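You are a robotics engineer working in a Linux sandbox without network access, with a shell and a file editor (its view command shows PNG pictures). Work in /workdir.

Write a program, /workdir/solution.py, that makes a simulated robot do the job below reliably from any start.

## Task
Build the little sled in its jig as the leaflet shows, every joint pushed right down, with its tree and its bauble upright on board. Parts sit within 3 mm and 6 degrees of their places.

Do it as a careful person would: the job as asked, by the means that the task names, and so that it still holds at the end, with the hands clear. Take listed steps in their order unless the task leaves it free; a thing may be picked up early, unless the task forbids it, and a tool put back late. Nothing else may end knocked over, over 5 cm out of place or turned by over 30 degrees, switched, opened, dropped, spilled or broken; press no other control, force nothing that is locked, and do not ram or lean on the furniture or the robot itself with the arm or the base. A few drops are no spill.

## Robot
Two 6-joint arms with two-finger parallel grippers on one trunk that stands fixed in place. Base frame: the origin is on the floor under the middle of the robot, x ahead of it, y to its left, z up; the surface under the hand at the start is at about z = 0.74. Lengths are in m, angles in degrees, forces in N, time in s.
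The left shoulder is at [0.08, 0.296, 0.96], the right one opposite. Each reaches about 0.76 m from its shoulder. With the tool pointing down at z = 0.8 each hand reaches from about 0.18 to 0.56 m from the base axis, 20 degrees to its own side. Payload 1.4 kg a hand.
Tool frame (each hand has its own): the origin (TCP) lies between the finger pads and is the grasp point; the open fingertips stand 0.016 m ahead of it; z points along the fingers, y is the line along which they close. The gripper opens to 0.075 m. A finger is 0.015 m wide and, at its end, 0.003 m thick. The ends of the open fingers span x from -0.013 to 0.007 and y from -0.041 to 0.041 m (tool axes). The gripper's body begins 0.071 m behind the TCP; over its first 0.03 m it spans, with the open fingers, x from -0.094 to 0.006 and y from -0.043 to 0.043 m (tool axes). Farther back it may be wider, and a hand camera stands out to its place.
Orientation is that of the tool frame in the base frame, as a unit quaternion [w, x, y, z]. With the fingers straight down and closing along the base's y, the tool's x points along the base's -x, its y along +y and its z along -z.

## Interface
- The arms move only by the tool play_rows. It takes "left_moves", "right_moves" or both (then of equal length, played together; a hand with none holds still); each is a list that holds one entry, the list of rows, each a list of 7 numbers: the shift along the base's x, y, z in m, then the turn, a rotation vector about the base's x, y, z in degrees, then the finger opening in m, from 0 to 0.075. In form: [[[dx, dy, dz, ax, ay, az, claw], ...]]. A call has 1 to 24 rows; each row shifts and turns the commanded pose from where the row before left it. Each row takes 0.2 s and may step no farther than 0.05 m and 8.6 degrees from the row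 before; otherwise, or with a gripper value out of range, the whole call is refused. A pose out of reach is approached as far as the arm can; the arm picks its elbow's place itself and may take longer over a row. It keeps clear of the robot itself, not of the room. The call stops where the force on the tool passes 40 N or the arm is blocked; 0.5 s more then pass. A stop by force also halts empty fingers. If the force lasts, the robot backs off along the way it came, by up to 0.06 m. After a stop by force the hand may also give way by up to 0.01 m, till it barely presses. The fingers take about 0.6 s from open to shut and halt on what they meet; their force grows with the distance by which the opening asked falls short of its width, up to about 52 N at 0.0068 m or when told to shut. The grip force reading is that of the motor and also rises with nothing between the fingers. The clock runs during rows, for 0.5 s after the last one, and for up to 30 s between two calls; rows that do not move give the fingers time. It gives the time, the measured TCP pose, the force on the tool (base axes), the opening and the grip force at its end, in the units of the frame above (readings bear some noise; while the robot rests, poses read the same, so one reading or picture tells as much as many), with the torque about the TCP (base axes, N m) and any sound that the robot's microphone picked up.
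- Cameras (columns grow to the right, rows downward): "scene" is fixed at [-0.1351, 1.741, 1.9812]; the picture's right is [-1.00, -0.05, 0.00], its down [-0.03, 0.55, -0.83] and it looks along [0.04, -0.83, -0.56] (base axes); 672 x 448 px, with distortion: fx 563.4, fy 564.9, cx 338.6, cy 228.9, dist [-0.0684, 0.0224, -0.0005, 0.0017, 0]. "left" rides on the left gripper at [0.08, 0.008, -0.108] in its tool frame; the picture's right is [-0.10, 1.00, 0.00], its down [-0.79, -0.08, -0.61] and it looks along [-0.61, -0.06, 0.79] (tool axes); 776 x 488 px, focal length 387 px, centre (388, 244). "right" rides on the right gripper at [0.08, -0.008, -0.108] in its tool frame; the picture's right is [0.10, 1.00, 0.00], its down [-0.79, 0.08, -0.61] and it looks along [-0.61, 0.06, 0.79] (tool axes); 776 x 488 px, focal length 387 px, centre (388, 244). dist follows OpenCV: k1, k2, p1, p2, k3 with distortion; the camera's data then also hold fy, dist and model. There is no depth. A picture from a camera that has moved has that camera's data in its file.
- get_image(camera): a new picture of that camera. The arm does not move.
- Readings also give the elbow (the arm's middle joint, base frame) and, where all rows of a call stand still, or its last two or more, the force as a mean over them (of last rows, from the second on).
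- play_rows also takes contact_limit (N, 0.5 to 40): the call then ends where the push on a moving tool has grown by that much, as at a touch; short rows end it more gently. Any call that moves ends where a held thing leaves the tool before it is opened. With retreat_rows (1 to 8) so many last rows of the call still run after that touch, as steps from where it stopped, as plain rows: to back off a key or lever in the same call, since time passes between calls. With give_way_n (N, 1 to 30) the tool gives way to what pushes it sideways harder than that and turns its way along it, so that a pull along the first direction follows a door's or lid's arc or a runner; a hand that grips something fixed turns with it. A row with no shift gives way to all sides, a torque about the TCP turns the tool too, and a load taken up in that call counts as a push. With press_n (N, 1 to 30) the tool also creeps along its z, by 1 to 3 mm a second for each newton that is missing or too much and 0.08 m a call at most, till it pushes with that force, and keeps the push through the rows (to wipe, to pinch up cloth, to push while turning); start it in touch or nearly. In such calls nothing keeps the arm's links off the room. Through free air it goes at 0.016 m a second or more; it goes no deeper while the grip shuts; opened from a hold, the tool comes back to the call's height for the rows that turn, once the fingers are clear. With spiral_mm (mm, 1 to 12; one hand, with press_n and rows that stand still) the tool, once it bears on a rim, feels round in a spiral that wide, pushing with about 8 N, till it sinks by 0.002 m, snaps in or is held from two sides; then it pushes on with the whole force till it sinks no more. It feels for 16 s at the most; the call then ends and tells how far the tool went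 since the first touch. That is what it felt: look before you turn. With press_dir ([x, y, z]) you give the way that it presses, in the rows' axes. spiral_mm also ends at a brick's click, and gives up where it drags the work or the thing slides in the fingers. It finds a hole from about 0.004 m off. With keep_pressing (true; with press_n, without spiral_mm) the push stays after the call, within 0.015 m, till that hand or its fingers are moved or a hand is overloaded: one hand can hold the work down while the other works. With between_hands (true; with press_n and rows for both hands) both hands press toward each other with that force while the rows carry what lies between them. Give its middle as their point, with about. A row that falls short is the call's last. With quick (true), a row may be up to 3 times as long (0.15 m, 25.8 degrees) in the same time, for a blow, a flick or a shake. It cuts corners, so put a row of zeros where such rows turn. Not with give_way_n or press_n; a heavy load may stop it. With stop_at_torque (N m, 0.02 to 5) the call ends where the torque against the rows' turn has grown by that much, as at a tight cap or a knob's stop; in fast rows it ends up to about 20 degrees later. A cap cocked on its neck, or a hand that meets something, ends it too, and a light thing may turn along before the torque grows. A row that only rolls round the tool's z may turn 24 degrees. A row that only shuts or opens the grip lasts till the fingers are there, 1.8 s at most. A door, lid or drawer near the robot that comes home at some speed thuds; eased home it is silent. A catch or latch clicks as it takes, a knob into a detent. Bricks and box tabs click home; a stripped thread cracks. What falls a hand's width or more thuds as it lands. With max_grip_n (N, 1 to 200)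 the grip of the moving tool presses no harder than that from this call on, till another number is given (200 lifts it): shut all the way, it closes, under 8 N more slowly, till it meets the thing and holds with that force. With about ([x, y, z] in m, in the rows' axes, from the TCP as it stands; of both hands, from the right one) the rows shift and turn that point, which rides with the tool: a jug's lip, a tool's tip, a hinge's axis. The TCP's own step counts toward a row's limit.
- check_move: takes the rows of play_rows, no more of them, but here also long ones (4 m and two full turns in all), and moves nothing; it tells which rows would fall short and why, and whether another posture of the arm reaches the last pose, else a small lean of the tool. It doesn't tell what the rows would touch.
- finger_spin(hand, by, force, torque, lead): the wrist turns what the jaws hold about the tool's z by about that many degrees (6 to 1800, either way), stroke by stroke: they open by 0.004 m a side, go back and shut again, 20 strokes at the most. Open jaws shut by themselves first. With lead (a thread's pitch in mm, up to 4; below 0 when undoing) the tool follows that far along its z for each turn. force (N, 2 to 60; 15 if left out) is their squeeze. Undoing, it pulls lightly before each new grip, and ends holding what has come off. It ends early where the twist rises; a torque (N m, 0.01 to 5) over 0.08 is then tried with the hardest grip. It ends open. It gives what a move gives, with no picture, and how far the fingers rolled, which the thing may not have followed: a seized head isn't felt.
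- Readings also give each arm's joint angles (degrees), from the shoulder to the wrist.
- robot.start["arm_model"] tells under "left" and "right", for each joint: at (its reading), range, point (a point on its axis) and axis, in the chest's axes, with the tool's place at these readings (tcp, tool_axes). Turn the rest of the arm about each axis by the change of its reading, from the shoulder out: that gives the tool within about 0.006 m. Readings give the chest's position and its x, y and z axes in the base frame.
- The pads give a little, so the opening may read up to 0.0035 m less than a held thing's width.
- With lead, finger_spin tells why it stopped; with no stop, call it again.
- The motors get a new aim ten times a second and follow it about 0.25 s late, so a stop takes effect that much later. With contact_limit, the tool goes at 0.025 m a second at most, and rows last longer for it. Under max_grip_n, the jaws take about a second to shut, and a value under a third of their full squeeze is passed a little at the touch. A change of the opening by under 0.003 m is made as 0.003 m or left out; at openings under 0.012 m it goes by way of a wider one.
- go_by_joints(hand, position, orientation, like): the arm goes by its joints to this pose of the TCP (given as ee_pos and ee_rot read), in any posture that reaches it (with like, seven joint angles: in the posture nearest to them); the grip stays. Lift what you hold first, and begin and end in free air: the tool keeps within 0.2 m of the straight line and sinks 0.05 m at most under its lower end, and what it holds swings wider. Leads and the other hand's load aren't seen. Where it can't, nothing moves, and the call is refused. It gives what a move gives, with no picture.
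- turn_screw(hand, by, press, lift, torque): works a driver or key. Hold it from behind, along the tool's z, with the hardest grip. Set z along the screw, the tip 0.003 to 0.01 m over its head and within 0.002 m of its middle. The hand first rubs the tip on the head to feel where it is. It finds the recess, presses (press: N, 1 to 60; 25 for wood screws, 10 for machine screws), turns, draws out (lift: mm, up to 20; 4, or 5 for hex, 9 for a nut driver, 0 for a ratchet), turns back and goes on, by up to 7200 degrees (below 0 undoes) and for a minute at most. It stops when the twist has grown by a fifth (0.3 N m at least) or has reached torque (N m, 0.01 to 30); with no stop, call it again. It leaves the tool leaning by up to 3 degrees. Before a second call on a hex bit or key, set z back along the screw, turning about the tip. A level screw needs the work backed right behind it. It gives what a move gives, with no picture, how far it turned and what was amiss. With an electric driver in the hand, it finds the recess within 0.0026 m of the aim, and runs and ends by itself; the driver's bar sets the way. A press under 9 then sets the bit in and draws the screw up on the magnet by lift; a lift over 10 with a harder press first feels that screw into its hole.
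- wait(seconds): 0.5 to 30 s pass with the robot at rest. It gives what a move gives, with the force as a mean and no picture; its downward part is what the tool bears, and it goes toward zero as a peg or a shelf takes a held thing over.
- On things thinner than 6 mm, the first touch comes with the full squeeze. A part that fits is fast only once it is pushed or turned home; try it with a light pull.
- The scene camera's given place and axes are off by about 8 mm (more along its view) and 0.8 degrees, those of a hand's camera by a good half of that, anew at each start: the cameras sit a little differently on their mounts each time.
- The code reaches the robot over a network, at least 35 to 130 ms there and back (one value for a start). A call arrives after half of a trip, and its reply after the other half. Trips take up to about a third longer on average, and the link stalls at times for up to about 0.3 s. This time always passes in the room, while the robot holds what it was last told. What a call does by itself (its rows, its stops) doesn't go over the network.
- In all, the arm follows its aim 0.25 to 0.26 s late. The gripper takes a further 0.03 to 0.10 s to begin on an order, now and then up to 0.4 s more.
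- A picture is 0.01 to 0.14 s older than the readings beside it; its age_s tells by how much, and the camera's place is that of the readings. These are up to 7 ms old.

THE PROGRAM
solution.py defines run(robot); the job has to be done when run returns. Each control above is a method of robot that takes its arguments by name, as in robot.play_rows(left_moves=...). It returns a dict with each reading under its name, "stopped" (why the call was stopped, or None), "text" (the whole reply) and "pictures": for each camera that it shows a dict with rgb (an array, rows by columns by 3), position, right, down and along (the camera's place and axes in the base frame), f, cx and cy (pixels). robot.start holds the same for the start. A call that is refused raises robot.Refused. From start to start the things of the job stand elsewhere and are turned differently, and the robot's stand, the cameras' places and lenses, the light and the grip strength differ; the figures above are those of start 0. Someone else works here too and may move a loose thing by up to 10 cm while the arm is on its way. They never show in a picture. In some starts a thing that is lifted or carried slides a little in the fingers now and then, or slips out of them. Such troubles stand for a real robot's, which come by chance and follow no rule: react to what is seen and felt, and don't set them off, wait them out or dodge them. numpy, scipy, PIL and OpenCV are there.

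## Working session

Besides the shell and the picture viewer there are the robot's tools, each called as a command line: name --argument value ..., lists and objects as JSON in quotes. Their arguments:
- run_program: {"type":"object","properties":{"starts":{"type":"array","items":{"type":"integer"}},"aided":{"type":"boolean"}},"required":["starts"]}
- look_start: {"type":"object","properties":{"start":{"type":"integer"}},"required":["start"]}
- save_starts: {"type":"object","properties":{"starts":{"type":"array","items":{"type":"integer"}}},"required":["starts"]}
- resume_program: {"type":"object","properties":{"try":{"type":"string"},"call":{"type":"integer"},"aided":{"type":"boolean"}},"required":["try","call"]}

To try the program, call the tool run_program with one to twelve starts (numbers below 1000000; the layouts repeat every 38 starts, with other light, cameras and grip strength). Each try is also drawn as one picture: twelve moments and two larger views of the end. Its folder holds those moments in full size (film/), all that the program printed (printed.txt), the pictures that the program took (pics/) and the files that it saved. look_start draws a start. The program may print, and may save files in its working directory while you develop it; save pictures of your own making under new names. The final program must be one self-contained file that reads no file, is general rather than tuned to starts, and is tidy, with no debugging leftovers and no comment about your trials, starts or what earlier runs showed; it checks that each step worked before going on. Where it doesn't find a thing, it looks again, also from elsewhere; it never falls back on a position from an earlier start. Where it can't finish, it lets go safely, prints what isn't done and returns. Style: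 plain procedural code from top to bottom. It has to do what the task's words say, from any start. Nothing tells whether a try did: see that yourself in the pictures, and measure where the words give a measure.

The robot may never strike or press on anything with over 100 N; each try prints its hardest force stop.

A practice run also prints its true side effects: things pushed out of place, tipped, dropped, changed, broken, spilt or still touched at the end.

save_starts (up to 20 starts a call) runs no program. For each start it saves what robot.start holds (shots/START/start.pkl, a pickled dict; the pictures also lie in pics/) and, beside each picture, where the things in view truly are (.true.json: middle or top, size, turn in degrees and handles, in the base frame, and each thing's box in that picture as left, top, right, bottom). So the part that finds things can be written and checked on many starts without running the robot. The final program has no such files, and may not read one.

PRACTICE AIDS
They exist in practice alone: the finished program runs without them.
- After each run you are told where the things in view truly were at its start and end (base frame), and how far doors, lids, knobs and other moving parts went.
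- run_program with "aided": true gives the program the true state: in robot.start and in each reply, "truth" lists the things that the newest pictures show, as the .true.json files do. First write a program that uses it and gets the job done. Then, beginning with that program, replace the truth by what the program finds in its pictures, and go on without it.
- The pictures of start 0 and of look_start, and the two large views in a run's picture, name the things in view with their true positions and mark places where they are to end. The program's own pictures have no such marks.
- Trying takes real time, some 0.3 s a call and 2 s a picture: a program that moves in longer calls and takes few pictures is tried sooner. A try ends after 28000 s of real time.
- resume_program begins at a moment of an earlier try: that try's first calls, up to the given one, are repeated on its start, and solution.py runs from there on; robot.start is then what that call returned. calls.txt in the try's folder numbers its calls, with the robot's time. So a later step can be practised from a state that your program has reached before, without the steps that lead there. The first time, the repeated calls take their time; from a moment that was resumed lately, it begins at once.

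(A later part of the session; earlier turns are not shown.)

```bash
cd /workdir && cat src/p3_arms.py src/p4_routes.py
```

```text
# ---------------------------------------------------------------- the arms
# Joints: turn, shoulder, elbow, wrist pitch, wrist side, roll. An arm's readings miss the true grip
# by a "bias" that a Kalman filter learns from the pictures: a shift of the shoulder, a twist of the
# tool, joint offsets, sag under gravity and a passing error in each joint.

SHOULDERS = {"left": np.array([0.06, 0.3, 0.96]), "right": np.array([0.06, -0.3, 0.96])}
LINKS = np.array([(0, 0, 0), (0.02, 0, 0), (0, 0, 0.264), (0.245, 0, 0.06), (0.074, 0, 0), (0, 0, 0)])
JOINT_AXES = np.eye(3)[[2, 1, 1, 1, 2, 0]]
JOINT_SIGNS = {"left": (-1, 1, 1, 1, 1, -1), "right": (1, 1, 1, 1, -1, 1)}
TOOL = pose((0.1663, 0, -0.044), turn(y=90))
LIMITS = np.array([(-140, 140), (-88, 118), (-62, 85), (-88, 88), (-88, 88), (-118, 118)])
STIFFNESS, FLEX, SLACK = np.array([80, 80, 80, 10, 10, 10]), 0.075, np.array([0.15, 0.35, 0.25, 0.2, 0.2, 0.25])
SHIFT, TWIST, OFFSET, SAG, PASSING = slice(0, 3), slice(3, 9), slice(9, 15), slice(15, 21), slice(21, 27)
BIAS_SD = np.r_[[0.008] * 3, [0.005] * 3, [2.0] * 3, 1.5, [1.0] * 5, [0.3] * 6, [0.15] * 3, [0.3] * 3]


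def joint_frames(hand, q):
    frames = [pose(SHOULDERS[hand])]
    for link, R in zip(LINKS, Rotation.from_rotvec(JOINT_AXES * q[:, None], degrees=True).as_matrix()):
        frames.append(frames[-1] @ pose(link, R))
    return np.array(frames[1:] + [frames[-1] @ TOOL])


def joints_for(hand, T):
    """Joint angles for tool poses in the base frame, and how many degrees the tightest joint has left."""
    W = T @ inv(TOOL)
    x, y, z = np.moveaxis(W[..., :3, 3] - SHOULDERS[hand], -1, 0)
    yaw = np.arctan2(y, x)
    c, s = np.cos(yaw)[..., None], np.sin(yaw)[..., None]
    ahead, aside = c * W[..., 0, :3] + s * W[..., 1, :3], c * W[..., 1, :3] - s * W[..., 0, :3]
    pitch = np.arctan2(-W[..., 2, 0], ahead[..., 0])
    out, up = np.hypot(x, y) - LINKS[1, 0] - LINKS[4, 0] * np.cos(pitch), z + LINKS[4, 0] * np.sin(pitch)
    upper, fore = norm(LINKS[2:4])
    bend = np.arccos(((out ** 2 + up ** 2 - upper ** 2 - fore ** 2) / (2 * upper * fore)).clip(-1, 1))
    shoulder = np.arctan2(out, up) - np.arctan2(fore * np.sin(bend), upper + fore * np.cos(bend))
    elbow = bend - np.arctan2(LINKS[3, 0], LINKS[3, 2])
    q = np.degrees(np.stack([yaw, shoulder, elbow, pitch - shoulder - elbow, np.arcsin(aside[..., 0].clip(-1, 1)),
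                             np.arctan2(-aside[..., 2], aside[..., 1])], -1))
    return q, np.minimum(q - LIMITS[:, 0], LIMITS[:, 1] - q).min(-1)


def joint_errors(hand, q, bias):
    frames = joint_frames(hand, q)
    masses = ((2, 1.0, frames[2, :3, 3]), (3, 0.8, frames[3, :3, 3]), (6, 0.8, apply(frames[5], (0.06, 0, 0))))
    load = [sum(mass * np.cross(p - frames[i, :3, 3], -9.8 * UP) @ frames[i, :3, :3] @ JOINT_AXES[i]
                for last, mass, p in masses if i < last) for i in range(6)]
    return bias[OFFSET] + bias[SAG] * load + bias[PASSING]


def true_pose(hand, q, bias):
    T = joint_frames(hand, q + joint_errors(hand, q, bias))[-1]
    return STATE["base"] @ shifted(T, bias[SHIFT]) @ twist(bias[TWIST])


def rough_joints(hand, T):
    """Joints and their margin for world poses of the grip, with the joint errors of the present posture."""
    arm = ARMS[hand]
    q, margin = joints_for(hand, pose(-arm["bias"][SHIFT]) @ inv(STATE["base"]) @ T @ inv(twist(arm["bias"][TWIST])))
    q = q - joint_errors(hand, arm["joints"], arm["bias"])
    return q, np.minimum(margin, np.minimum(q - LIMITS[:, 0], LIMITS[:, 1] - q).min(-1))


def posture_for(hand, T):
    """What the joints read when the grip is at the world pose T."""
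    arm, q = ARMS[hand], rough_joints(hand, T)[0]
    return q + joint_errors(hand, arm["joints"], arm["bias"]) - joint_errors(hand, q, arm["bias"])


def reading_for(hand, T):
    return joint_frames(hand, posture_for(hand, T))[-1]


def bias_rows(hand, q):
    bias = ARMS[hand]["bias"]
    back = inv(true_pose(hand, q, bias))
    return np.array([twist_of(back @ true_pose(hand, q, bias + step)) / step.max() for step in np.diag(BIAS_SD) / 20]).T


def learn(view):
    """Takes the fitted pose of a view's hand into its arm's bias."""
    hand, arm = view["hand"], ARMS[view["hand"]]
    J = bias_rows(hand, view["joints"])
    prior = J @ arm["covariance"] @ J.T
    gain = arm["covariance"] @ J.T @ inv(prior)
    for _ in range(2):
        arm["bias"] = arm["bias"] + gain @ twist_of(inv(true_pose(hand, view["joints"], arm["bias"])) @ view["T"])
    arm["covariance"] = arm["covariance"] - gain @ (prior - view["covariance"]) @ gain.T
    arm["T"] = true_pose(hand, arm["joints"], arm["bias"])


def forget(hand, q_before, q):
    """The passing errors fade as the arm moves."""
    arm, kept = ARMS[hand], np.ones(len(BIAS_SD))
    kept[PASSING] = np.exp(-(norm(q - q_before) + 0.3) / 20)
    arm["bias"] = arm["bias"] * kept
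    arm["covariance"] = arm["covariance"] * np.outer(kept, kept) + np.diag((1 - kept ** 2) * BIAS_SD ** 2)


def read_pose(hand, reply):
    q = (np.delete(reply[hand + "_joint angles"], 2) - (0, 0, 90, 0, 90, 0)) * JOINT_SIGNS[hand]
    return pose(reply[hand + "_ee_pos"], joint_frames(hand, q)[-1, :3, :3])


def take_readings(reply):
    """A loaded joint bends beyond its motor, by a share of what that motor lags behind its command."""
    for hand, arm in ARMS.items():
        read = read_pose(hand, reply)
        q = (1 + FLEX) * joints_for(hand, read)[0] - FLEX * joints_for(hand, arm["aim"])[0]
        forget(hand, arm.get("joints", q), q)
        arm.update(read=read, joints=q, T=true_pose(hand, q, arm["bias"]), width=reply[hand + "_width"],
                   squeeze=reply[hand + "_finger_force"],
                   force=STATE["base"][:3, :3] @ reply.get(hand + "_mean force", reply[hand + "_contact_force"]))


def set_up(robot):
    SHAPES.update(make_shapes())
    STATE.update(robot=robot, base=pose(-TABLE * UP))
    for hand in HANDS:
        ARMS[hand] = {"bias": np.zeros(len(BIAS_SD)), "covariance": np.diag(BIAS_SD ** 2), "claw": OPEN,
                      "aim": read_pose(hand, robot.start), "holds": None, "adrift": False}
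    take_readings(robot.start)
    for hand, arm in ARMS.items():
        picture = robot.start["pictures"][hand]
        axes = Rotation.from_matrix(np.array([picture[key] for key in ("right", "down", "along")]).T).as_matrix()
        arm["camera"] = inv(arm["read"]) @ pose(picture["position"], axes)


def expect(view):
    """Puts a view where its arm's readings and bias say that it was taken."""
    arm, J = ARMS[view["hand"]], bias_rows(view["hand"], view["joints"])
    view["T"] = true_pose(view["hand"], view["joints"], arm["bias"])
    view["prior"] = view["covariance"] = J @ arm["covariance"] @ J.T
    return view


def look(hand):
    return expect(make_view(hand, STATE["robot"].get_image(camera=hand)["pictures"][hand]))


# ---------------------------------------------------------------- moving

TABLE, OPEN = 0.74, 0.075


def play(hand, aims, claw=None, rest=0, stride=0.045, swing=8.0, **options):
    """Takes the commanded pose (base frame) through the aims. Returns why it fell short, if it did."""
    arm, rows, last = ARMS[hand], [], ARMS[hand]["aim"]
    arm["claw"] = arm["claw"] if claw is None else float(np.clip(claw, 0, OPEN))
    for aim in aims:
        step, last = gap(last, aim), aim
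        count = int(max(norm(step[:3]) / stride, norm(step[3:]) / swing)) + 1
        rows += [[*step / count, arm["claw"]]] * count
    rows = np.array(rows + [[0] * 6 + [arm["claw"]]] * rest)
    for some in np.split(rows, range(24, len(rows), 24)):
        reply = STATE["robot"].play_rows(**{hand + "_moves": [some.tolist()]}, **options)
        short = re.search(r"out of reach.*row (\d+):.*short by ([\d.]+) m", reply["text"])
        if short:
            some, arm["adrift"] = some[:int(short[1])], True
            some[-1] *= max(1 - float(short[2]) / max(norm(some[-1, :3]), 1e-6), 0)
        for row in some:
            arm["aim"] = pose(arm["aim"][:3, 3] + row[:3], turn(*row[3:6]) @ arm["aim"][:3, :3])
        if reply["stopped"]:
            arm["aim"], arm["adrift"] = read_pose(hand, reply), False
        take_readings(reply)
        if reply["stopped"] or short:
            return reply["stopped"] or "out of reach"
    return None


def glide(hand, T, **options):
    return play(hand, [reading_for(hand, T)], **options)


def resync(hand):
    """In free air the command leads each joint by no more than its friction."""
    arm = ARMS[hand]
    q = joints_for(hand, arm["read"])[0]
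    arm.update(aim=joint_frames(hand, q + (joints_for(hand, arm["aim"])[0] - q).clip(-SLACK, SLACK))[-1], adrift=False)


def swing_through(hand, postures):
    """Moves the joints evenly from posture to posture, pausing at each."""
    start, aims = joints_for(hand, ARMS[hand]["aim"])[0], []
    for end in postures:
        steps = np.linspace(start, end, int(abs(end - start).max() / 5) + 2)
        aims += [joint_frames(hand, q)[-1] for q in (*steps[1:], end)]
        start = end
    stopped = play(hand, aims)
    if not stopped:
        resync(hand)
    return stopped


def nudge(hand, T):
    """Moves the command by what the grip still lacks of T. The shoulder moves in jerks, so it is left
    alone where the other joints can make up for it."""
    arm = ARMS[hand]
    frames, miss = joint_frames(hand, arm["joints"]), posture_for(hand, T) - arm["joints"]
    axes = np.einsum("ijk,ik->ij", frames[:6, :3, :3], JOINT_AXES)
    J = (np.c_[np.radians(np.cross(axes, frames[6, :3, 3] - frames[:6, :3, 3])), axes] / spread(0.3, 0.5, 0.8)).T
    step = np.linalg.lstsq(J * (1, 0, 1, 1, 1, 1), J @ miss, rcond=None)[0]
    step = miss if norm(J @ (step - miss)) > 1.2 else 0.85 * step
    return play(hand, [joint_frames(hand, joints_for(hand, arm["aim"])[0] + step)[-1]], rest=1, stride=0.015)


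def miss_of(hand, T):
    """How far the grip is from T; its height and its turn count less."""
    return norm(gap(ARMS[hand]["T"], T) * (1, 1, 0.6, 0.5 * MM, 0.5 * MM, 0.5 * MM))


def settle(hand, T, within=0.8 * MM, tries=7):
    """Glides to T and works off what the joints' friction leaves, more easily content with each try."""
    for i in range(tries):
        if miss_of(hand, T) < within * (1 + 0.2 * i):
            break
        stopped = nudge(hand, T)
        if stopped:
            return stopped
    return None


def loaded_aim(hand, T, force, point):
    """The command under which the arm, held at T, bears on a point with a force (both in the world frame)."""
    bias, q = ARMS[hand]["bias"], posture_for(hand, T)
    frames = STATE["base"] @ pose(bias[SHIFT]) @ joint_frames(hand, q + joint_errors(hand, q, bias))[:6]
    torque = (np.cross(point - frames[:, :3, 3], force) * np.einsum("ijk,ik->ij", frames[:, :3, :3], JOINT_AXES)).sum(1)
    return joint_frames(hand, q + np.degrees(torque / STIFFNESS) * (1 + FLEX))[-1]


def relax(hand):
    """Takes the load off an arm that bears on something."""
    arm = ARMS[hand]
    play(hand, [arm["read"]], stride=0.012, rest=3)
    for _ in range(4):
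        if arm["adrift"] and norm(arm["force"]) > 6:
            eased = loaded_aim(hand, arm["T"], 0.7 * arm["force"], arm["T"][:3, 3])
            play(hand, [eased @ inv(arm["read"]) @ arm["aim"]], stride=0.012, rest=3)

# ---------------------------------------------------------------- keeping clear

TRUNK = np.array([[(-0.3, -0.42, 0), (0.172, 0.42, 0.858)], [(-0.3, -0.08, 0), (0, 0.08, 2)]])
ARM_GAP, PATH_GAP = 0.065, 0.025


def moved_balls(T, balls):
    """Balls (centre, radius) carried by one pose or by a stack of poses."""
    centres = balls[:, :3] @ np.swapaxes(T[..., :3, :3], -1, -2) + T[..., None, :3, 3]
    return np.concatenate([centres, np.broadcast_to(balls[:, 3:], (*centres.shape[:-1], 1))], -1)


def shape_balls(shape, T):
    balls = np.c_[shape["point"][::5], np.full(len(shape["point"][::5]), MM)]
    return moved_balls(T, np.r_[balls, [[0, 0, 0, shape["ball"]]]] if "ball" in shape else balls)


def hand_balls(hand):
    """The gripper with what it holds, in the grip's frame."""
    arm = ARMS[hand]
    balls, held = gripper_balls(max(arm["width"], arm["claw"])), THINGS.get(arm["holds"])
    return np.r_[balls, shape_balls(held["shape"], held["in_hand"])] if held else balls


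def link_balls(hand, q):
    """The shoulder's foot and the upper arm (9 balls), then the forearm."""
    frames = joint_frames(hand, q)
    shoulder, elbow, wrist = frames[1:4, :3, 3]
    centres = np.r_[np.linspace(shoulder - (0.01, 0, 0.1), shoulder, 3), np.linspace(shoulder, elbow, 6),
                    np.linspace(apply(frames[2], (0, 0, 0.06)), wrist, 6)]
    return moved_balls(STATE["base"], np.c_[centres, np.full(15, 0.045)])


def arm_balls(hand, q=None):
    q = ARMS[hand]["joints"] if q is None else q
    return np.r_[link_balls(hand, q), moved_balls(true_pose(hand, q, ARMS[hand]["bias"]), hand_balls(hand))]


def ball_gap(first, second):
    return (cdist(first[:, :3], second[:, :3]) - first[:, 3:] - second[:, 3]).min()


def clearance(balls, names=None, table=True):
    """Least distance of each set of balls from the table, the trunk and the things that stand about."""
    P = balls[..., :3].reshape(-1, 3)
    in_base = apply(inv(STATE["base"]), P)
    distance = np.min([P[:, 2] + (not table), *[norm(in_base - in_base.clip(*box)) for box in TRUNK]], 0)
    for name in THINGS if names is None else names:
        if not THINGS[name]["hand"]:
            distance = np.minimum(distance, distance_to(THINGS[name]["shape"], THINGS[name]["T"], P, 0.075))
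    return (distance.reshape(balls.shape[:-1]) - balls[..., 3]).min(-1)


def path_is_clear(hand, postures, others, caution):
    """Whether an even swing through the postures keeps off the room, the arm itself and the given balls."""
    steps = np.concatenate([np.linspace(a, b, int(abs(b - a).max() / 2.5) + 2) for a, b in zip(postures, postures[1:])])
    carried, bias = hand_balls(hand), ARMS[hand]["bias"]
    links = np.array([link_balls(hand, q) for q in steps])
    hands = moved_balls(np.array([true_pose(hand, q, bias) for q in steps]), carried)
    room = clearance(np.concatenate([links[:, 9:], hands], 1))
    way = np.r_[0, np.cumsum(norm(np.diff(hands[:, 0, :3], axis=0)))]
    need = np.minimum(room[0] + 0.15 * way, room[-1] + 0.15 * (way[-1] - way)).clip(0, PATH_GAP) * caution - 2 * MM
    if (room < need).any():
        return False
    for limit, gaps in ((0.005, [ball_gap(a[:9], b[::3]) for a, b in zip(links, hands)]),
                        (ARM_GAP, [ball_gap(np.r_[a, b[::3]], others) for a, b in zip(links, hands)])):
        if min(gaps) < min(limit, gaps[0] - MM, max(gaps[-1] - MM, limit - 0.01)):
            return False
    return True


def raised(hand, T, lift):
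    """The posture for T lifted by so much, or as far as the arm can; the wrist gives way for the rest."""
    q = posture_for(hand, shifted(T, UP * lift))
    return q.clip(LIMITS[:, 0] + 2, LIMITS[:, 1] - 2)


def route(hand, T, others):
    """Postures that take the hand to T without touching anything, or None."""
    arm, dice = ARMS[hand], np.random.default_rng(0)
    start, end = arm["joints"], posture_for(hand, T)
    if ball_gap(arm_balls(hand, end), others) < ARM_GAP - 0.012:
        return None
    ways = [[]]
    for height in (0.12, 0.17, 0.22, 0.28):
        ways.append([raised(hand, pose_, height - pose_[2, 3]) for pose_ in (arm["T"], T) if pose_[2, 3] < height])
    for _ in range(25):
        way = ways[dice.integers(2, 5)]
        via = (start + end) / 2 + dice.normal(0, 12, 6) + (0, -25, 10, 0, 0, 0)
        ways.append(way[:1] + [via.clip(LIMITS[:, 0] + 5, LIMITS[:, 1] - 5)] + way[1:])
    for caution, some in ((1, ways[:5]), (0.7, ways), (0.35, ways[:12])):
        for way in some:
            if path_is_clear(hand, [start, *way, end], others, caution):
                return [*way, end]
    return None


def parking_pose(hand):
    side = 1 if hand == "left" else -1
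    return STATE["base"] @ pose((0.3, 0.42 * side, 1.0), turn(z=25 * side) @ turn(y=-10) @ DOWNWARD)


def draw_back(hand):
    """Moves a hand that has come too near the other arm straight away from it, if there is room."""
    mine, others = arm_balls(hand), arm_balls(other_than(hand))
    nearness = np.exp(-(cdist(mine[:, :3], others[:, :3]) - mine[:, 3:] - others[:, 3]) / 0.015)
    way = unit(nearness.sum(1) @ mine[:, :3] - nearness.sum(0) @ others[:, :3])
    T = shifted(ARMS[hand]["T"], 0.04 * unit(np.r_[way[:2], max(way[2], 0)]))
    if clearance(moved_balls(T, hand_balls(hand))) > 0.005:
        glide(hand, T)


def travel(hand, T, may_park=True):
    """Brings the hand to T through free air; the other hand makes room if need be."""
    arm, other = ARMS[hand], other_than(hand)
    for _ in range(3):
        if arm["adrift"]:
            resync(hand)
        way = route(hand, T, arm_balls(other))
        stopped = swing_through(hand, way) if way else "no way"
        if not stopped or arm["holds"] and not holding(hand):
            return not stopped
        if way or not may_park: note("travel", hand, stopped)
        if arm["adrift"]:
            resync(hand)
            draw_back(hand)
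        if may_park:
            may_park = False
            travel(other, parking_pose(other), False)
        elif not way:
            break
    return False


# ---------------------------------------------------------------- places to look from

DOWNWARD = np.diag([-1.0, 1, -1])


def viewpoint(hand, target, bearing, dip, distance):
    """The grip's pose from which its camera has the target in the free half of its picture."""
    sight = turn(z=bearing) @ turn(y=dip)[:, 0]
    R = turn(z=bearing) @ turn(y=dip - 71.4) @ DOWNWARD
    return pose(target - sight * distance - R @ ARMS[hand]["camera"][:3, 3], R)


def viewpoints(hand, target, bearing, dip, others):
    """Clear poses that show the target, nearest first to the wanted bearing and dip."""
    wishes = [(abs(turned) / 25 + abs(tilted) / 12 + abs(distance - 0.33) / 0.06, bearing + turned, dip + tilted, distance)
              for turned in range(-90, 91, 15) for tilted in (0, 10, 20, 30) for distance in (0.28, 0.33, 0.39, 0.46)]
    poses = np.array([viewpoint(hand, target, *wish[1:]) for wish in sorted(wishes)])
    postures, margins = rough_joints(hand, poses)
    for T, q in zip(poses[margins > 4], postures[margins > 4]):
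        balls = arm_balls(hand, q)
        if clearance(balls[9:]) > PATH_GAP and ball_gap(balls, others) > ARM_GAP + 0.01 and ball_gap(balls[:9], balls[15:]) > 0.01:
            yield T
```

```bash
cd /workdir && cat src/p1_shapes.py
```

```text
"""Builds the little sled in its jig, in the order of the leaflet.

The hand cameras do all the measuring: the edges of known shapes are fitted to their pictures,
which places the hands, the loose parts and the part in the fingers relative to the jig.
World frame: the origin is on the table under the sled's deck, x to the sled's rear, z up.
Lengths are in metres (shapes are drawn in millimetres), angles in degrees.
"""
import re
from itertools import islice, product

import cv2
import numpy as np
from scipy.linalg import block_diag
from scipy.optimize import least_squares
from scipy.spatial import cKDTree
from scipy.spatial.distance import cdist
from scipy.spatial.transform import Rotation

MM = 0.001
UP = np.array([0.0, 0.0, 1.0])


# ---------------------------------------------------------------- poses

def turn(x=0.0, y=0.0, z=0.0):
    """Rotation matrix for a rotation vector in degrees."""
    return Rotation.from_rotvec([x, y, z], degrees=True).as_matrix()


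def turn_of(R):
    return Rotation.from_matrix(R).as_rotvec(degrees=True)


def pose(p=(0, 0, 0), R=np.eye(3)):
    T = np.eye(4)
    T[:3, :3], T[:3, 3] = R, p
    return T


def at(x=0.0, y=0.0, z=0.0, yaw=0.0):
    """Level pose from millimetres and degrees."""
    return pose(np.array([x, y, z]) * MM, turn(z=yaw))


def inv(T):
    return np.linalg.inv(T)


def apply(T, points):
    return np.asarray(points) @ T[:3, :3].T + T[:3, 3]


def twist(v):
    """Pose for a small shift (m) and turn (degrees)."""
    return pose(v[:3], turn(*v[3:]))


def twist_of(T):
    return np.r_[T[:3, 3], turn_of(T[:3, :3])]


def shifted(T, shift):
    return pose(T[:3, 3] + shift, T[:3, :3])


def gap(A, B):
    """Shift and turn, in the outer axes, that take pose A to pose B."""
    return np.r_[B[:3, 3] - A[:3, 3], turn_of(B[:3, :3] @ A[:3, :3].T)]


def between(A, B, share):
    d = gap(A, B) * share
    return pose(A[:3, 3] + d[:3], turn(*d[3:]) @ A[:3, :3])


def norm(v):
    return np.linalg.norm(v, axis=-1)


def unit(v):
    return v / (norm(v)[..., None] + 1e-12)


def heading(v):
    return np.degrees(np.arctan2(v[1], v[0]))


def spread(shift, angle, lift=None, tilt=None):
    """Standard deviations of a pose, from millimetres and degrees."""
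    lift, tilt = shift if lift is None else lift, angle if tilt is None else tilt
    return np.array([shift * MM, shift * MM, lift * MM, tilt, tilt, angle]) + 1e-7


# ---------------------------------------------------------------- shapes
# A shape holds points on its edges, each with the edge's direction, the normals and finishes of
# its two faces and its kind, and a list of solids for occlusion and clearance.

BOARD, BOARD_SIDE, PLY, BURNT, RED, BLUE, YARN, GOLD, BLACK, PAPER = range(10)
TONE = np.array([0.7, 0.4, 0.55, 0.25, 0.55, 0.2, 0.55, 0.55, 0.2, 0.9])
RIDGE, GROOVE, SMOOTH = range(3)
AXES = {"z": np.eye(3), "y": turn(x=90), "x": np.array([[0.0, 0, 1], [1, 0, 0], [0, 1, 0]])}
CELLS_PER_MM = 4


def arc(x, y, radius, start, end, count, radius_y=None):
    a = np.radians(np.linspace(start, end, count))
    return list(zip(x + radius * np.cos(a), y + (radius_y or radius) * np.sin(a)))


def disc(x, y, radius):
    return arc(x, y, radius, 0, 345, 24)


def rectangle(x, y, length, width, radius=0):
    corners = ((1, 1, 0), (-1, 1, 90), (-1, -1, 180), (1, -1, 270))
    return [point for sx, sy, a in corners
            for point in arc(x + sx * (length / 2 - radius), y + sy * (width / 2 - radius), radius, a, a + 90,
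                             5 if radius else 1)]


def edge_rows(start, end, normal_a, normal_b, kind, finish_a, finish_b, step=2.0):
    start, end = np.array(start, float), np.array(end, float)
    count = int(norm(end - start) / step + 0.7)
    return [[*(start + (i + 0.5) / count * (end - start)), *unit(end - start), *normal_a, *normal_b,
             kind, finish_a, finish_b] for i in range(count)]


def make_shape(rows, solids=(), axis="z"):
    rows, A = np.array(rows).reshape(-1, 15), AXES[axis]
    return {"point": rows[:, :3] @ A.T * MM, "along": rows[:, 3:6] @ A.T, "a": rows[:, 6:9] @ A.T,
            "b": rows[:, 9:12] @ A.T, "kind": rows[:, 12].astype(int), "finish": rows[:, 13:].astype(int),
            "solids": list(solids)}


def solid(rings, low, high, axis="z"):
    """An extruded outline with holes, as a map of the signed distance to that outline."""
    rings = [np.array(ring, float) for ring in rings]
    corner, far = rings[0].min(0) - 1, rings[0].max(0) + 1
    mask = np.zeros(((far - corner)[::-1] * CELLS_PER_MM + 2).astype(int), np.uint8)
    cv2.fillPoly(mask, [np.round((ring - corner) * CELLS_PER_MM * 16).astype(np.int32) for ring in rings], 1, shift=4)
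    depth = cv2.distanceTransform(1 - mask, cv2.DIST_L2, 5) - cv2.distanceTransform(mask, cv2.DIST_L2, 5)
    return {"T": pose(R=AXES[axis]), "low": np.r_[corner, low] * MM, "high": np.r_[far, high] * MM,
            "depth": depth * (MM / CELLS_PER_MM)}


def prism(outline, low, high, axis, face, side, holes=(), ends=(0, 1), walls=True, filled=True):
    rows = []
    for index, ring in enumerate([outline, *holes]):
        P = np.array(ring, float)
        if (cv2.contourArea(P.astype(np.float32), True) > 0) == (index > 0):
            P = P[::-1]
        Q = np.roll(P, -1, 0)
        along = np.c_[unit(Q - P), np.zeros(len(P))]
        out = np.cross(along, UP)
        for i in range(len(P)):
            for end in ends:
                z = (low, high)[end]
                rows += edge_rows([*P[i], z], [*Q[i], z], UP * (2 * end - 1), out[i], RIDGE, face, side)
            if walls:
                kind = SMOOTH if along[i] @ along[i - 1] > 0.85 else RIDGE if out[i - 1] @ along[i] < 0 else GROOVE
                rows += edge_rows([*P[i], low], [*P[i], high], out[i - 1], out[i], kind, side, side)
    return make_shape(rows, [solid([outline, *holes], low, high, axis)] if filled else [], axis)


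def cone(low, high, radius_low, radius_high, finish, ends=(0, 1), slices=1):
    rows, ring = [], np.c_[arc(0, 0, 1, 0, 350, 36), np.zeros(36)]
    out = unit(unit(ring + np.roll(ring, -1, 0)) + UP * (radius_low - radius_high) / (high - low))
    rims = ring * radius_low + UP * low, ring * radius_high + UP * high
    for i in range(36):
        rows += edge_rows(rims[0][i], rims[1][i], out[i - 1], out[i], SMOOTH, finish, finish)
        for end in ends:
            rows += edge_rows(rims[end][i], rims[end][(i + 1) % 36], UP * (2 * end - 1), out[i], RIDGE, finish, finish,
                              step=1.5)
    z = np.linspace(low, high, slices + 1)
    radii = np.interp((z[1:] + z[:-1]) / 2, (low, high), (radius_low, radius_high))
    return make_shape(rows, [solid([disc(0, 0, r)], z[i], z[i + 1]) for i, r in enumerate(radii)])


def joined(*shapes):
    shape = {key: np.concatenate([s[key] for s in shapes]) for key in shapes[0] if key != "solids"}
    return {**shape, "solids": [body for s in shapes for body in s["solids"]]}


def board(outline, height, holes=()):
    return joined(prism(outline, 0, height, "z", BOARD, BOARD_SIDE, holes, ends=(1,), walls=False),
                  prism(outline, 0, height, "z", BOARD_SIDE, PLY, ends=(0,), walls=False, filled=False))


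def notch(middle, mouth, bottom):
    lip = mouth + 2.1 * np.sign(bottom - mouth)
    return [(middle + 6.2, mouth), (middle + 4.15, lip), (middle + 4.15, bottom),
            (middle - 4.15, bottom), (middle - 4.15, lip), (middle - 6.2, mouth)]


POST, BACK_POST, FORK, GAUGE, PEG = 52.5, 89.5, -115.5, 40.0, 42.0
TREE_HOLE, BAUBLE_HOLE, BALL = -28.0, 20.0, 22.5
FEET = [(55, 0), *notch(GAUGE, 0, 10), *notch(-GAUGE, 0, 10), (-55, 0)]


def runner_shape():
    outline = [(BACK_POST + 12.6, 0)]
    for x in (BACK_POST, POST, -POST):
        outline += [(x + 12.6, 12), (x + 12.6, 50), *notch(x, 50, 40), (x - 12.6, 50), (x - 16, 12)]
    outline += arc(-65.5, 56, 44, -99, -166.5, 8)[:-1] + arc(FORK, 56, 12.5, -55, 70, 8)
    outline += [(FORK + 4.25, 52), (FORK - 4.25, 52)] + arc(FORK, 56, 12.5, 110, 245, 8)
    return prism(outline + arc(-65.5, 56, 56, -168, -90, 11)[1:], -4, 4, "y", PLY, BURNT)


def bearer_shape():
    pegs = [joined(prism(rectangle(0, y, 8, 8), 22, 29.5, "z", PLY, PLY, ends=()),
                   prism(rectangle(0, y, 5.5, 5.5), 29.5, 32, "z", PLY, PLY, ends=(1,), walls=False))
            for y in (-PEG, 0, PEG)]
    return joined(prism(FEET + [(-55, 22), (55, 22)], -4, 4, "x", PLY, BURNT), *pegs)


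def slat_shape(width, finish, holes=()):
    holes = [rectangle(-POST, 0, 8.3, 8.3), rectangle(POST, 0, 8.3, 8.3), *holes]
    return prism(rectangle(0, 0, 155, width, 4.4), 0, 6, "z", finish, BURNT, holes)


def tow_bar_shape():
    ends = [joined(prism(disc(0, 0, 3.9), *sorted((s * 34, s * 46)), "y", PLY, PLY, ends=()),
                   prism(rectangle(0, 0, 15.8, 15.8), *sorted((s * 46, s * 58)), "y", RED, RED)) for s in (-1, 1)]
    return joined(prism(disc(0, 0, 6.6), -33.7, 33.7, "y", RED, RED), *ends)


def bauble_shape():
    """The origin is the middle of the ball; the ball's outline depends on the view and is added later."""
    shape = cone(21.5, 30, 6.3, 6.3, GOLD, ends=(1,))
    for z in np.arange(-BALL, BALL, 5):
        shape["solids"].append(solid([disc(0, 0, np.sqrt(BALL ** 2 - (z + 2.5) ** 2) - 0.8)], z, z + 5))
    shape["solids"].append(solid([disc(0, 0, 1.5)], 30, 41))
    return {**shape, "ball": BALL * MM}


def jig_shape():
    slots = [rectangle(3.8, y, 197.2, 8.2) for y in (-GAUGE, GAUGE)]
    arrow = [(-86, 0), (-66, -17.5), (-66, -6), (-50, -6), (-50, 6), (-66, 6), (-66, 17.5)]
    return joined(board(rectangle(-3, 0, 246.1, 136.2, 5), 16, slots),
                  prism(arrow, 16, 16.1, "z", BURNT, BOARD, ends=(1,), walls=False, filled=False))


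def rack_shape():
    slots = [rectangle(x, 42, 9.4, 111.8) for x in (65, -15, -85)] + [rectangle(6.5, y, 197.5, 9.4) for y in (-85, -40)]
    return board(rectangle(0, 0, 241, 211, 5), 11, slots)


def slat_rest_shape():
    rails = [prism(rectangle(x, 0, 8, 170), 4, 13, "z", BOARD, BOARD_SIDE, ends=(1,)) for x in (-39, 39)]
    return joined(board(rectangle(0, 0, 130, 170), 4), *rails)


def leaflet_shape():
    """The leaflet leans back on its stand; the origin is the middle of its foot."""
    corners, face = [(0, -210, 4), (0, 210, 4), (150, 210, 265), (150, -210, 265)], unit(np.array([-261.0, 0, 150]))
    rows = [row for a, b in zip(corners, corners[1:] + corners[:1])
            for row in edge_rows(a, b, face, unit(np.cross(np.subtract(b, a), face)), RIDGE, PAPER, PAPER, 8)]
    return make_shape(rows, [solid([[(-2, 0), (150, 265), (190, 0)]], -210, 210, "y")])


def make_shapes():
    return {
        "leaflet": leaflet_shape(),
        "jig": jig_shape(), "rack": rack_shape(), "slat rest": slat_rest_shape(),
        "ornament rack": board(rectangle(0, 0, 58, 138, 4), 16, [disc(0, 38, 12), disc(0, -40, 4)]),
        "runner": runner_shape(), "bearer": bearer_shape(),
        "wide slat": slat_shape(32, PLY, [disc(TREE_HOLE, 0, 3.2), disc(BAUBLE_HOLE, 0, 10.3)]),
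        "narrow slat": slat_shape(20, RED),
        "backrest": prism(FEET + arc(0, 49.6, 55, 180, 0, 25, 30.4), -4, 4, "x", RED, BURNT),
        "tow bar": tow_bar_shape(),
        "tree": joined(cone(0, 11, 3, 3, PLY, ends=(0,)), cone(11, 22, 10.5, 10.5, BURNT, ends=(0,)),
                       cone(22, 75, 14, 3.2, YARN, slices=6)),
        "bauble": bauble_shape(),
    }


def depth_at(body, xy):
    cell = ((xy - body["low"][:2]) * (CELLS_PER_MM / MM) + 0.5).astype(int)
    rows, columns = body["depth"].shape
    return body["depth"][cell[..., 1].clip(0, rows - 1), cell[..., 0].clip(0, columns - 1)]


def bounds_of(shape):
    corners = np.array([body["T"][:3, :3] @ body[end] for body in shape["solids"] for end in ("low", "high")])
    return corners.min(0), corners.max(0)


def distance_to(shape, T, points, limit=0.04):
    """Signed distance from points to a shape at pose T, up to a limit."""
    result, local = np.full(len(points), limit), apply(inv(T), points)
    low, high = bounds_of(shape)
    near = np.flatnonzero(((local > low - limit) & (local < high + limit)).all(1))
    for body in shape["solids"] if len(near) else ():
        P = local[near] @ body["T"][:3, :3]
        beyond = np.maximum(body["low"] - P, P - body["high"])
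        flat, outside = depth_at(body, P[:, :2]), norm(beyond[:, :2].clip(0))
        d = np.c_[np.where(outside > 0, np.hypot(flat, outside), flat), beyond[:, 2]]
        result[near] = np.minimum(result[near], norm(d.clip(0)) + d.max(1).clip(None, 0))
    return result


def hidden_by(shape, T, points):
    """Which points (camera frame) lie behind or inside a shape at pose T."""
    hidden, steps = np.zeros(len(points), bool), (np.arange(20) + 0.5) / 20
    for body in shape["solids"]:
        M = inv(T @ body["T"])
        eye, ray = M[:3, 3], points @ M[:3, :3].T + 1e-12
        t0, t1 = (body["low"] + 0.15 * MM - eye) / ray, (body["high"] - 0.15 * MM - eye) / ray
        enter, leave = np.minimum(t0, t1).max(1).clip(0), np.maximum(t0, t1).min(1).clip(None, 0.998)
        k = np.flatnonzero((enter < leave) & ~hidden)
        if not len(k):
            continue
        t = enter[k, None] + (leave - enter)[k, None] * steps
        hidden[k] = (depth_at(body, eye[:2] + t[..., None] * ray[k, None, :2]) < -0.4 * MM).any(1)
    return hidden
```

```bash
cd /workdir && cat dev/n.py; cat dev/aid.py; cat exp/e8.py; ls dev exp
```

```text
"""compact notes: n.py RUN [START] [from to [width]]"""
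import sys,glob,re
run=int(sys.argv[1]); pat='%03d_start%s'%(run,sys.argv[2] if len(sys.argv)>2 else '*')
for d in sorted(glob.glob('/workdir/runs/'+pat)):
    try: L=[l.rstrip() for l in open(d+'/notes.txt')]
    except OSError: print('==',d[-12:],'no notes'); continue
    if len(sys.argv)>3:
        a,b=int(sys.argv[3]),int(sys.argv[4]) if len(sys.argv)>4 else 10**6
        for l in L:
            if l and a<=int(l.split()[0])<=b: print(re.sub(' +',' ',l)[:int(sys.argv[5]) if len(sys.argv)>5 else 150])
        continue
    cur=dict(t='== '+d.split('/')[-1],f=0,d=0,x=[]); out=[cur]
    for l in L:
        if not l: continue
        w=l.split()
        if ' plan ' in l or ' again ' in l:
            m=re.match(r"(\d+) (.*) plan (None|False|\('(\w)\w+', (\w)\w+, '([\d.]+)')",l)
            t='%s %s:%s'%(m[1],m[2][:4],'NONE' if not m[4] else m[4]+('' if m[5]=='T' else '(rest)')+m[6].split('.')[0]) if m else l
            cur=dict(t=t,f=0,d=0,F=0,h='',x=[]); out.append(cur)
        elif w[1]=='feel': cur['f']+=1
        elif w[1]=='drive':
            v=re.findall(r'\[(.*?)\]',l); cur['d']+=1; cur['F']=-float(v[0].split()[2]); cur['h']=v[1].split()[2]
        elif w[1] not in('pick','over','down','width','sled','held','straighten','true','guess','sightings','cap'): cur['x'].append(' '.join(w)[:120].replace("'",''))
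    print(' | '.join(' '.join([c['t']]+(['f%d'%c['f']] if c['f']>3 else [])+(['d%d F%.0f h%s'%(c['d'],c['F'],c['h'])] if c['d'] and (c['d']>18 or abs(float(c['h']))>0.6) else ['F%.0f'%c['F']] if c['d'] else [])+c['x']) for c in out))

# ================= development aids (not in the final program)
import pickle, time
LOG = []
np.set_printoptions(suppress=True, linewidth=170)
def mm(v): v=np.array(v,float); return np.r_[v[:3]*1000, v[3:]].round(2)
class Rec:
    def __init__(s, r): s.r = r; s.start = r.start; s.Refused = r.Refused; s.n = 0; s.truth = {}; LOG.append(dict(call='start', r={k: v for k, v in r.start.items() if k != 'pictures'}))
    def __getattr__(s, name):
        f = getattr(s.r, name)
        def g(**kw):
            r = f(**kw); s.n += 1
            LOG.append(dict(call=name, kw=kw, n=s.n, r={k: v for k, v in r.items() if k != 'pictures'}))
            if 'truth' in r: s.last_truth = r['truth']
            return r
        return g
def dump(): pickle.dump(LOG, open('log.pkl', 'wb')); open('notes.txt', 'w').write('\n'.join(NOTES) + '\n')
NOTES = []
def note(*a):
    f = lambda x: '[' + ' '.join('%.1f' % v for v in x) + ']' if isinstance(x, np.ndarray) else '%.3g' % x if isinstance(x, float) else str(x)
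    NOTES.append('%d ' % getattr(STATE.get('robot'), 'n', 0) + ' '.join(map(f, a)))
KIND = {'sled runner': ('runner', (-12.9, 0, 33.6)), 'cross bearer': ('bearer', (0, 0, 16)), 'backrest': ('backrest', (0, 0, 40)), 'narrow slat': ('narrow slat', (0, 0, 3)),
        'wide slat': ('wide slat', (0, 0, 3)), 'tow bar': ('tow bar', (0, 0, 0)), 'small bauble': ('bauble', (0, 0, 9.5)), 'mini yarn tree': ('tree', (0, 0, 37.5)), 'slotted rack': ('rack', (0, 0, 5.5))}
def truth_poses(truth):
    out = []
    for t in (truth['things'] if isinstance(truth, dict) else truth):
        if t['name'] in KIND:
            kind, c = KIND[t['name']]
            out.append((kind, pose(t['centre'], turn(z=t['yaw'] + 90)) @ at(*-np.array(c, float)), t))
    return out
def aided_world(robot):
    P = truth_poses(robot.start['truth'])
    back = [T for k, T, t in P if k == 'backrest'][0]
    J = back @ at(-52.9, -261, -4)
    STATE['base'] = inv(J)
    take_readings(robot.start)
    add_thing('jig', 'jig', np.eye(4), spread(0, 0))
    count = {}
    for k, T, t in P:
        count[k] = count.get(k, 0) + 1
        name = k + (' %d' % count[k] if k in ('runner', 'bearer', 'narrow slat') else '')
        add_thing(name, k, STATE['base'] @ T, spread(3, 1, 0.5, 0.5))
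def overlay(view, name=None, names=None, crop=None, zoom=1):
    im = np.ascontiguousarray(np.clip(view['rgb'][..., ::-1] * 1.25, 0, 255).astype('u1'))
    im = cv2.resize(im, None, fx=zoom, fy=zoom, interpolation=cv2.INTER_CUBIC)
    C = inv(camera_of(view))
    scene = {n: (t['shape'], C @ place_of(n)) for n, t in THINGS.items()}
    for n in (names or scene):
        P, _, _ = visible_edges(view, *scene[n], [scene[m] for m in scene if m != n])
        for u, v in (pixels(view, P) + .5) * zoom: im[int(v), int(u)] = (0, 255, 0) if not THINGS[n]['hand'] else (255, 255, 0)
    P, _, _ = visible_edges(view, finger_shape(view['width']), inv(ARMS[view['hand']]['camera']), masked=False)
    for u, v in (pixels(view, P) + .5) * zoom: im[int(v), int(u)] = (0, 255, 255)
    if crop: im = im[crop[1] * zoom:crop[3] * zoom, crop[0] * zoom:crop[2] * zoom]
    im = im[::-1, ::-1]
    if name: cv2.imwrite(name, im)
    return im
DOWN = np.diag([-1.0, 1, -1])
def tool(x, y, z, yaw=0, pitch=0, roll=0): return pose(np.array([x, y, z]) * MM, turn(z=yaw) @ turn(y=-pitch) @ turn(x=roll) @ DOWN)
def snap():
    LOG.append(dict(call='snap', arms={h: dict(a) for h, a in ARMS.items()}, base=STATE['base'], things={n: {k: v for k, v in t.items() if k != 'shape'} for n, t in THINGS.items()}, state={'built': dict(STATE.get('built', {}))}))
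_look = look
def look(hand):
    snap(); v = _look(hand); LOG.append(dict(call='view', view={k: x for k, x in v.items() if k not in ('smooth', 'free', 'rgb')}, jpg=cv2.imencode('.png', v['rgb'])[1])); return v
def view_pose(h, target, az, el, dist, off=19):
    d = turn(z=az) @ turn(y=el) @ np.array([1., 0, 0])
    R = turn(z=az) @ turn(y=-(90 - el + off - 37.6)) @ DOWN
    return pose(np.array(target) * MM - d * dist * MM - R @ ARMS[h]['camera'][:3, 3], R)
def run_dir(run):
    import glob
    return sorted(glob.glob('/workdir/runs/' + ('%03d_*' % run if isinstance(run, int) else '%03d_start%d' % run)))[0]
def resume(robot, run, index=-1):
    import glob
    L = pickle.load(open(run_dir(run) + '/log.pkl', 'rb'))
    if index > 0: L = L[:[i for i, e in enumerate(L) if e.get('n') == index + 1][0]]; index = -1
    s = [e for e in L if e['call'] == 'snap'][index]
    SHAPES.update(make_shapes()); STATE.update(robot=robot, base=s['base']); STATE.update(s.get('state', {}))
    ARMS.update({h: dict(a) for h, a in s['arms'].items()})
    for n, t in s['things'].items(): THINGS[n] = {**t, 'shape': SHAPES[t['kind']]}
    for e in L[max(i for i, e in enumerate(L) if e is s):]:
        for h in HANDS:
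            for row in e.get('kw', {}).get(h + '_moves', [[]])[0]:
                A = ARMS[h]['aim']; ARMS[h]['aim'] = pose(A[:3, 3] + row[:3], turn(*row[3:6]) @ A[:3, :3]); ARMS[h]['claw'] = row[6]
    take_readings(robot.wait(seconds=0.5))
def run(robot):
    robot = Rec(robot)
    try: go(robot)
    finally: snap(); dump()

def keep(tag):
    snap()
    cv2.imwrite(tag.replace(' ', '_') + '.jpg', np.hstack([overlay(v) for v in STATE['latest']]))

def frame_state(hands, point, name, tag):
    arm = ARMS[THINGS[name]['hand'] or 'left']
    keepb = (arm['bias'].copy(), arm['covariance'].copy(), arm['T'].copy())
    arm['covariance'] = arm['covariance'] + np.diag(np.r_[[0.001 ** 2] * 3, np.zeros(24)])
    d = {n: spread(1.5, 2) for n in STATE['built']}
    if THINGS[name]['hand']: d[name] = IN_HAND / 2
    observe(hands, point, d, WIDE[1:])
    out = []
    for n in sorted(set(STATE['built']) | {name}):
        T = place_of(n); k = THINGS[n]['kind']
        P = STATE['built'].get(n, STATE.get('place'))
        e = mm(gap(nearest_twin(k, P, T), T)).round(1); out.append('%s%s(%s)' % (n[0], n[-1], ' '.join('%.1f' % x for x in e[:6])))
    print('    ', tag, ' '.join(out))
    arm['bias'], arm['covariance'], arm['T'] = keepb

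def resume_any(robot, options):
    """options: (run, start, global call). Picks the one whose last readings match."""
    r = robot.wait(seconds=0.5); best = None
    for run, start, n in options:
        L = pickle.load(open(run_dir((run, start)) + '/log.pkl', 'rb'))
        cut = [i for i, e in enumerate(L) if e.get('n') == n][0]
        while cut + 1 < len(L) and L[cut + 1]['call'] in ('view',): cut += 1
        nxt = [e for e in L[cut + 1:] if e['call'] == 'snap']
        L = L[:cut + 1]
        last = [e for e in L if 'left_ee_pos' in e.get('r', {})][-1]['r']
        d = sum(norm(np.subtract(last[h + '_ee_pos'], r[h + '_ee_pos'])) for h in HANDS)
        if best is None or d < best[0]: best = (d, L, n, (run, start), nxt)
    d, L, n, key, nxt = best
    s = [e for e in L if e['call'] == 'snap'][-1]
    SHAPES.update(make_shapes()); STATE.update(robot=robot, base=s['base']); STATE.update(s.get('state', {}))
    ARMS.update({h: dict(a) for h, a in s['arms'].items()})
    for name, t in s['things'].items(): THINGS[name] = {**t, 'shape': SHAPES[t['kind']]}
    for e in L[max(i for i, e in enumerate(L) if e is s):]:
        for h in HANDS:
            for row in e.get('kw', {}).get(h + '_moves', [[]])[0]:
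                A = ARMS[h]['aim']; ARMS[h]['aim'] = pose(A[:3, 3] + row[:3], turn(*row[3:6]) @ A[:3, :3]); ARMS[h]['claw'] = row[6]
    take_readings(r); robot.n = n + 1
    root = L[0].get('root', key); LOG[0]['root'] = root
    STATE['views'] = old_views(root); STATE['covered'] = covered_ground(STATE['views'])
    print('resumed', key, n, 'miss %.4f' % d)
def old_views(run, count=14):
    import glob
    L = pickle.load(open(run_dir(run) + '/log.pkl', 'rb')); out = []
    for e in [e for e in L if e['call'] == 'view'][:count]:
        v = dict(e['view']); v['rgb'] = cv2.imdecode(e['jpg'], 1); v['smooth'] = cv2.GaussianBlur(np.sqrt(v['rgb'].astype(np.float32) / 255), (0, 0), 0.7); mask_fingers(v); out.append(expect(v))
    return out
def note_truth():
    t = getattr(STATE.get('robot'), '__dict__', {}).get('last_truth')
    if not t: return
    out = []
    for kind, T, x in truth_poses(t):
        J = inv(STATE['base']); B = STATE['base'] if abs(heading(J[:, 0])) > 3 else pose(-(np.round((J[:3, 3] - (0.02, 0.03, 0)) / 0.05) * 0.05 + (0.02, 0.03, 0)))
        c = apply(B, x['centre']); c[2] = x['centre'][2] - TABLE
        for k, place in STEPS:
            d = (c - apply(place, np.array(KIND[x['name']][1]) * MM)) / MM
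            if k == kind and norm(d) < 25: out.append('%s(%.1f %.1f %.1f|%s)' % (kind[0] + kind[-1], *d, x.get('tilt')))
    note('true', *out)
def go(robot):
    set_up(robot); STATE['built'] = {}; t0 = time.time()
    survey(); note('survey', round(time.time() - t0), 'jig', mm(twist_of(inv(STATE['base'])))[[0,1,5]], 'missing', [n for k in list(PARTS)+['leaflet','rack','slat rest','ornament rack'] for n in names_of(k) if n not in THINGS])
    left = build(); clear_hands()
    note('FIN', left, round(time.time() - t0))
dev:
aid.py
ba.py
ba1.pkl
ba2.pkl
ba3.pkl
cache.py
caps.pkl
core0.py
ed.py
fr.py
fr2.py
fr3.py
jig0.npy
jig10.npy
jig13.npy
jig14.npy
jig19.npy
jig25.npy
jig3.npy
jig31.npy
jig34.npy
jig7.npy
kin.py
lay.py
lib0.py
load.py
m.py
n.py
plan.py
plan1.py
shapes0.py
t1.py
t10.py
t11.py
t12.py
t13.py
t2.py
t20.py
t21.py
t22.py
t23.py
t24.py
t3.py
t30.py
t31.py
t32.py
t33.py
t34.py
t35.py
t36.py
t37.py
t4.py
t40.py
t41.py
t42.py
t43.py
t44.py
t45.py
t46.py
t5.py
t50.py
t51.py
t52.py
t53.py
t54.py
t6.py
t60.py
t61.py
t62.py
t63.py
t64.py
t65.py
t66.py
t67.py
t68.py
t7.py
t70.py
t71.py
t72.py
t73.py
t74.py
t8.py
t9.py
two.sh
util.py
v.py
z.py

exp:
brace.py
e1.py
e10.py
e11.py
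e12.py
e13.py
e14.py
e15.py
e16.py
e17.py
e18.py
e19.py
e2.py
e20.py
e21.py
e22.py
e23.py
e24.py
e25.py
e26.py
e27.py
e28.py
e3.py
e4.py
e5.py
e6.py
e7.py
e8.py
e9.py
lib.py
old_nudge.py
press_old.py
res.py
sv.py
```

```bash
cd /workdir && grep -n -i "bauble\|cap " runs/051_start121/notes.txt | cut -c1-200 | head -60; wc -l runs/051_start121/notes.txt
```

```text
15:32 guess bauble 1.42
313:1006 guess bauble 1.36
314:1006 cap [132.2 -214.6 13.0 -0.2 3.9 1.2]
315:1006 bauble plan ('right', True, '6.1', '45') [13.4 -2.4 93.1 7.8 -44.5 19.0]
316:1009 pick bauble 0.66 [-0.5 2.5 0.6 -0.0 0.0 -0.0] [1.3 -1.6 51.0 -0.0 -0.6 -0.2]
317:1013 pick bauble 0.33 [0.6 2.7 0.4 0.0 0.0 0.0] [-0.9 -1.9 20.5 -0.3 0.3 -0.0]
318:1018 pick bauble 0.32 [0.8 2.8 0.4 0.0 0.0 0.0] [0.5 -0.4 0.2 -0.1 0.2 -0.0]
322:1027 held bauble 0.51 [-1.9 -0.0 -0.7 0.0 -26.8 -0.0]
323:1032 over bauble 0.37 miss [1.1 -1.0 -2.0 0.2 0.1 0.2]
325:1049 guess bauble 1.15
326:1049 cap [71.6 -204.7 34.6 -79.1 -72.0 -3.2]
327:1049 bauble plan ('left', True, '9.4', '45') [21.3 7.5 92.4 -34.8 41.4 74.5]
328:1054 pick bauble 0.71 [-2.2 -1.1 -0.5 -0.0 -0.0 0.0] [-3.3 -3.4 49.2 0.1 -0.1 0.3]
329:1056 pick bauble 0.73 [-1.8 -1.7 -0.3 -0.0 -0.0 0.0] [-4.3 -3.3 19.5 -0.1 -0.3 0.0]
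330:1061 pick bauble 0.80 [-2.4 -1.2 -0.0 -0.0 -0.0 0.0] [1.4 -0.8 -0.5 0.0 0.2 -0.1]
332:1072 held bauble 0.71 [-0.6 -0.1 -0.7 0.1 -0.2 -0.0]
333:1077 over bauble 0.62 miss [0.0 -0.2 -0.8 0.1 -0.1 0.2]
341:1104 FAULT [] ['bauble']
342:1114 guess bauble 1.22
343:1114 cap [24.9 -2.7 77.8 -4.4 12.6 13.7]
344:1114 bauble plan ('left', True, '2.4', '45') [16.0 1.4 95.1 -4.4 -24.7 -19.7]
345:1118 pick bauble 0.70 [-0.1 4.2 0.3 0.0 0.0 0.0] [-0.9 -1.9 47.7 -0.1 -0.2 -0.0]
346:1122 pick bauble 0.61 [0.9 4.1 0.4 0.0 0.0 0.0] [-1.6 0.3 19.7 0.1 0.3 -0.1]
347:1125 pick bauble 0.49 [1.8 3.6 0.5 0.0 0.0 0.0] [-1.4 0.9 -0.6 0.0 -0.0 0.1]
349:1134 held bauble 0.42 [-0.3 0.1 0.8 -0.1 -0.1 0.0]
350:1139 over bauble 0.40 miss [1.9 -0.8 -0.6 -0.0 -0.4 -0.1]
351:1144 over bauble 0.37 miss [-0.1 -1.2 0.8 -0.1 0.4 -0.1]
352:1147 over bauble 0.43 miss [0.0 -1.3 0.4 -0.2 0.3 -0.1]
353:1151 over bauble 0.37 miss [-0.1 0.1 -1.7 0.1 0.2 -0.0]
361:1178 FAULT [] ['bauble']
362:1188 guess bauble 1.23
363:1188 cap [13.4 -0.3 81.2 -4.5 4.4 13.3]
364:1188 bauble plan ('left', True, '1.7', '45') [18.2 1.0 91.6 -5.2 -19.5 -29.7]
365:1192 pick bauble 0.68 [2.5 6.5 0.2 -0.0 -0.0 -0.0] [-5.2 -2.4 38.8 -0.3 0.2 0.1]
366:1196 pick bauble 0.72 [3.5 6.8 0.3 -0.0 -0.0 -0.0] [-1.9 -1.0 19.3 -0.1 -0.5 -0.3]
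367:1200 pick bauble 0.64 [4.5 6.5 0.4 -0.0 -0.0 -0.0] [-1.5 1.0 -0.1 -0.2 -0.1 0.3]
369:1210 held bauble 0.57 [0.1 0.1 -1.3 -0.0 -0.1 -0.0]
370:1214 over bauble 0.43 miss [-0.8 1.5 -0.6 0.0 -0.1 0.1]
371:1219 over bauble 0.50 miss [-0.7 -0.3 -1.7 -0.1 -0.1 0.0]
379:1245 FAULT [] ['bauble']
380:1247 FIN ['bauble does not sit right'] 3196
380 runs/051_start121/notes.txt
```

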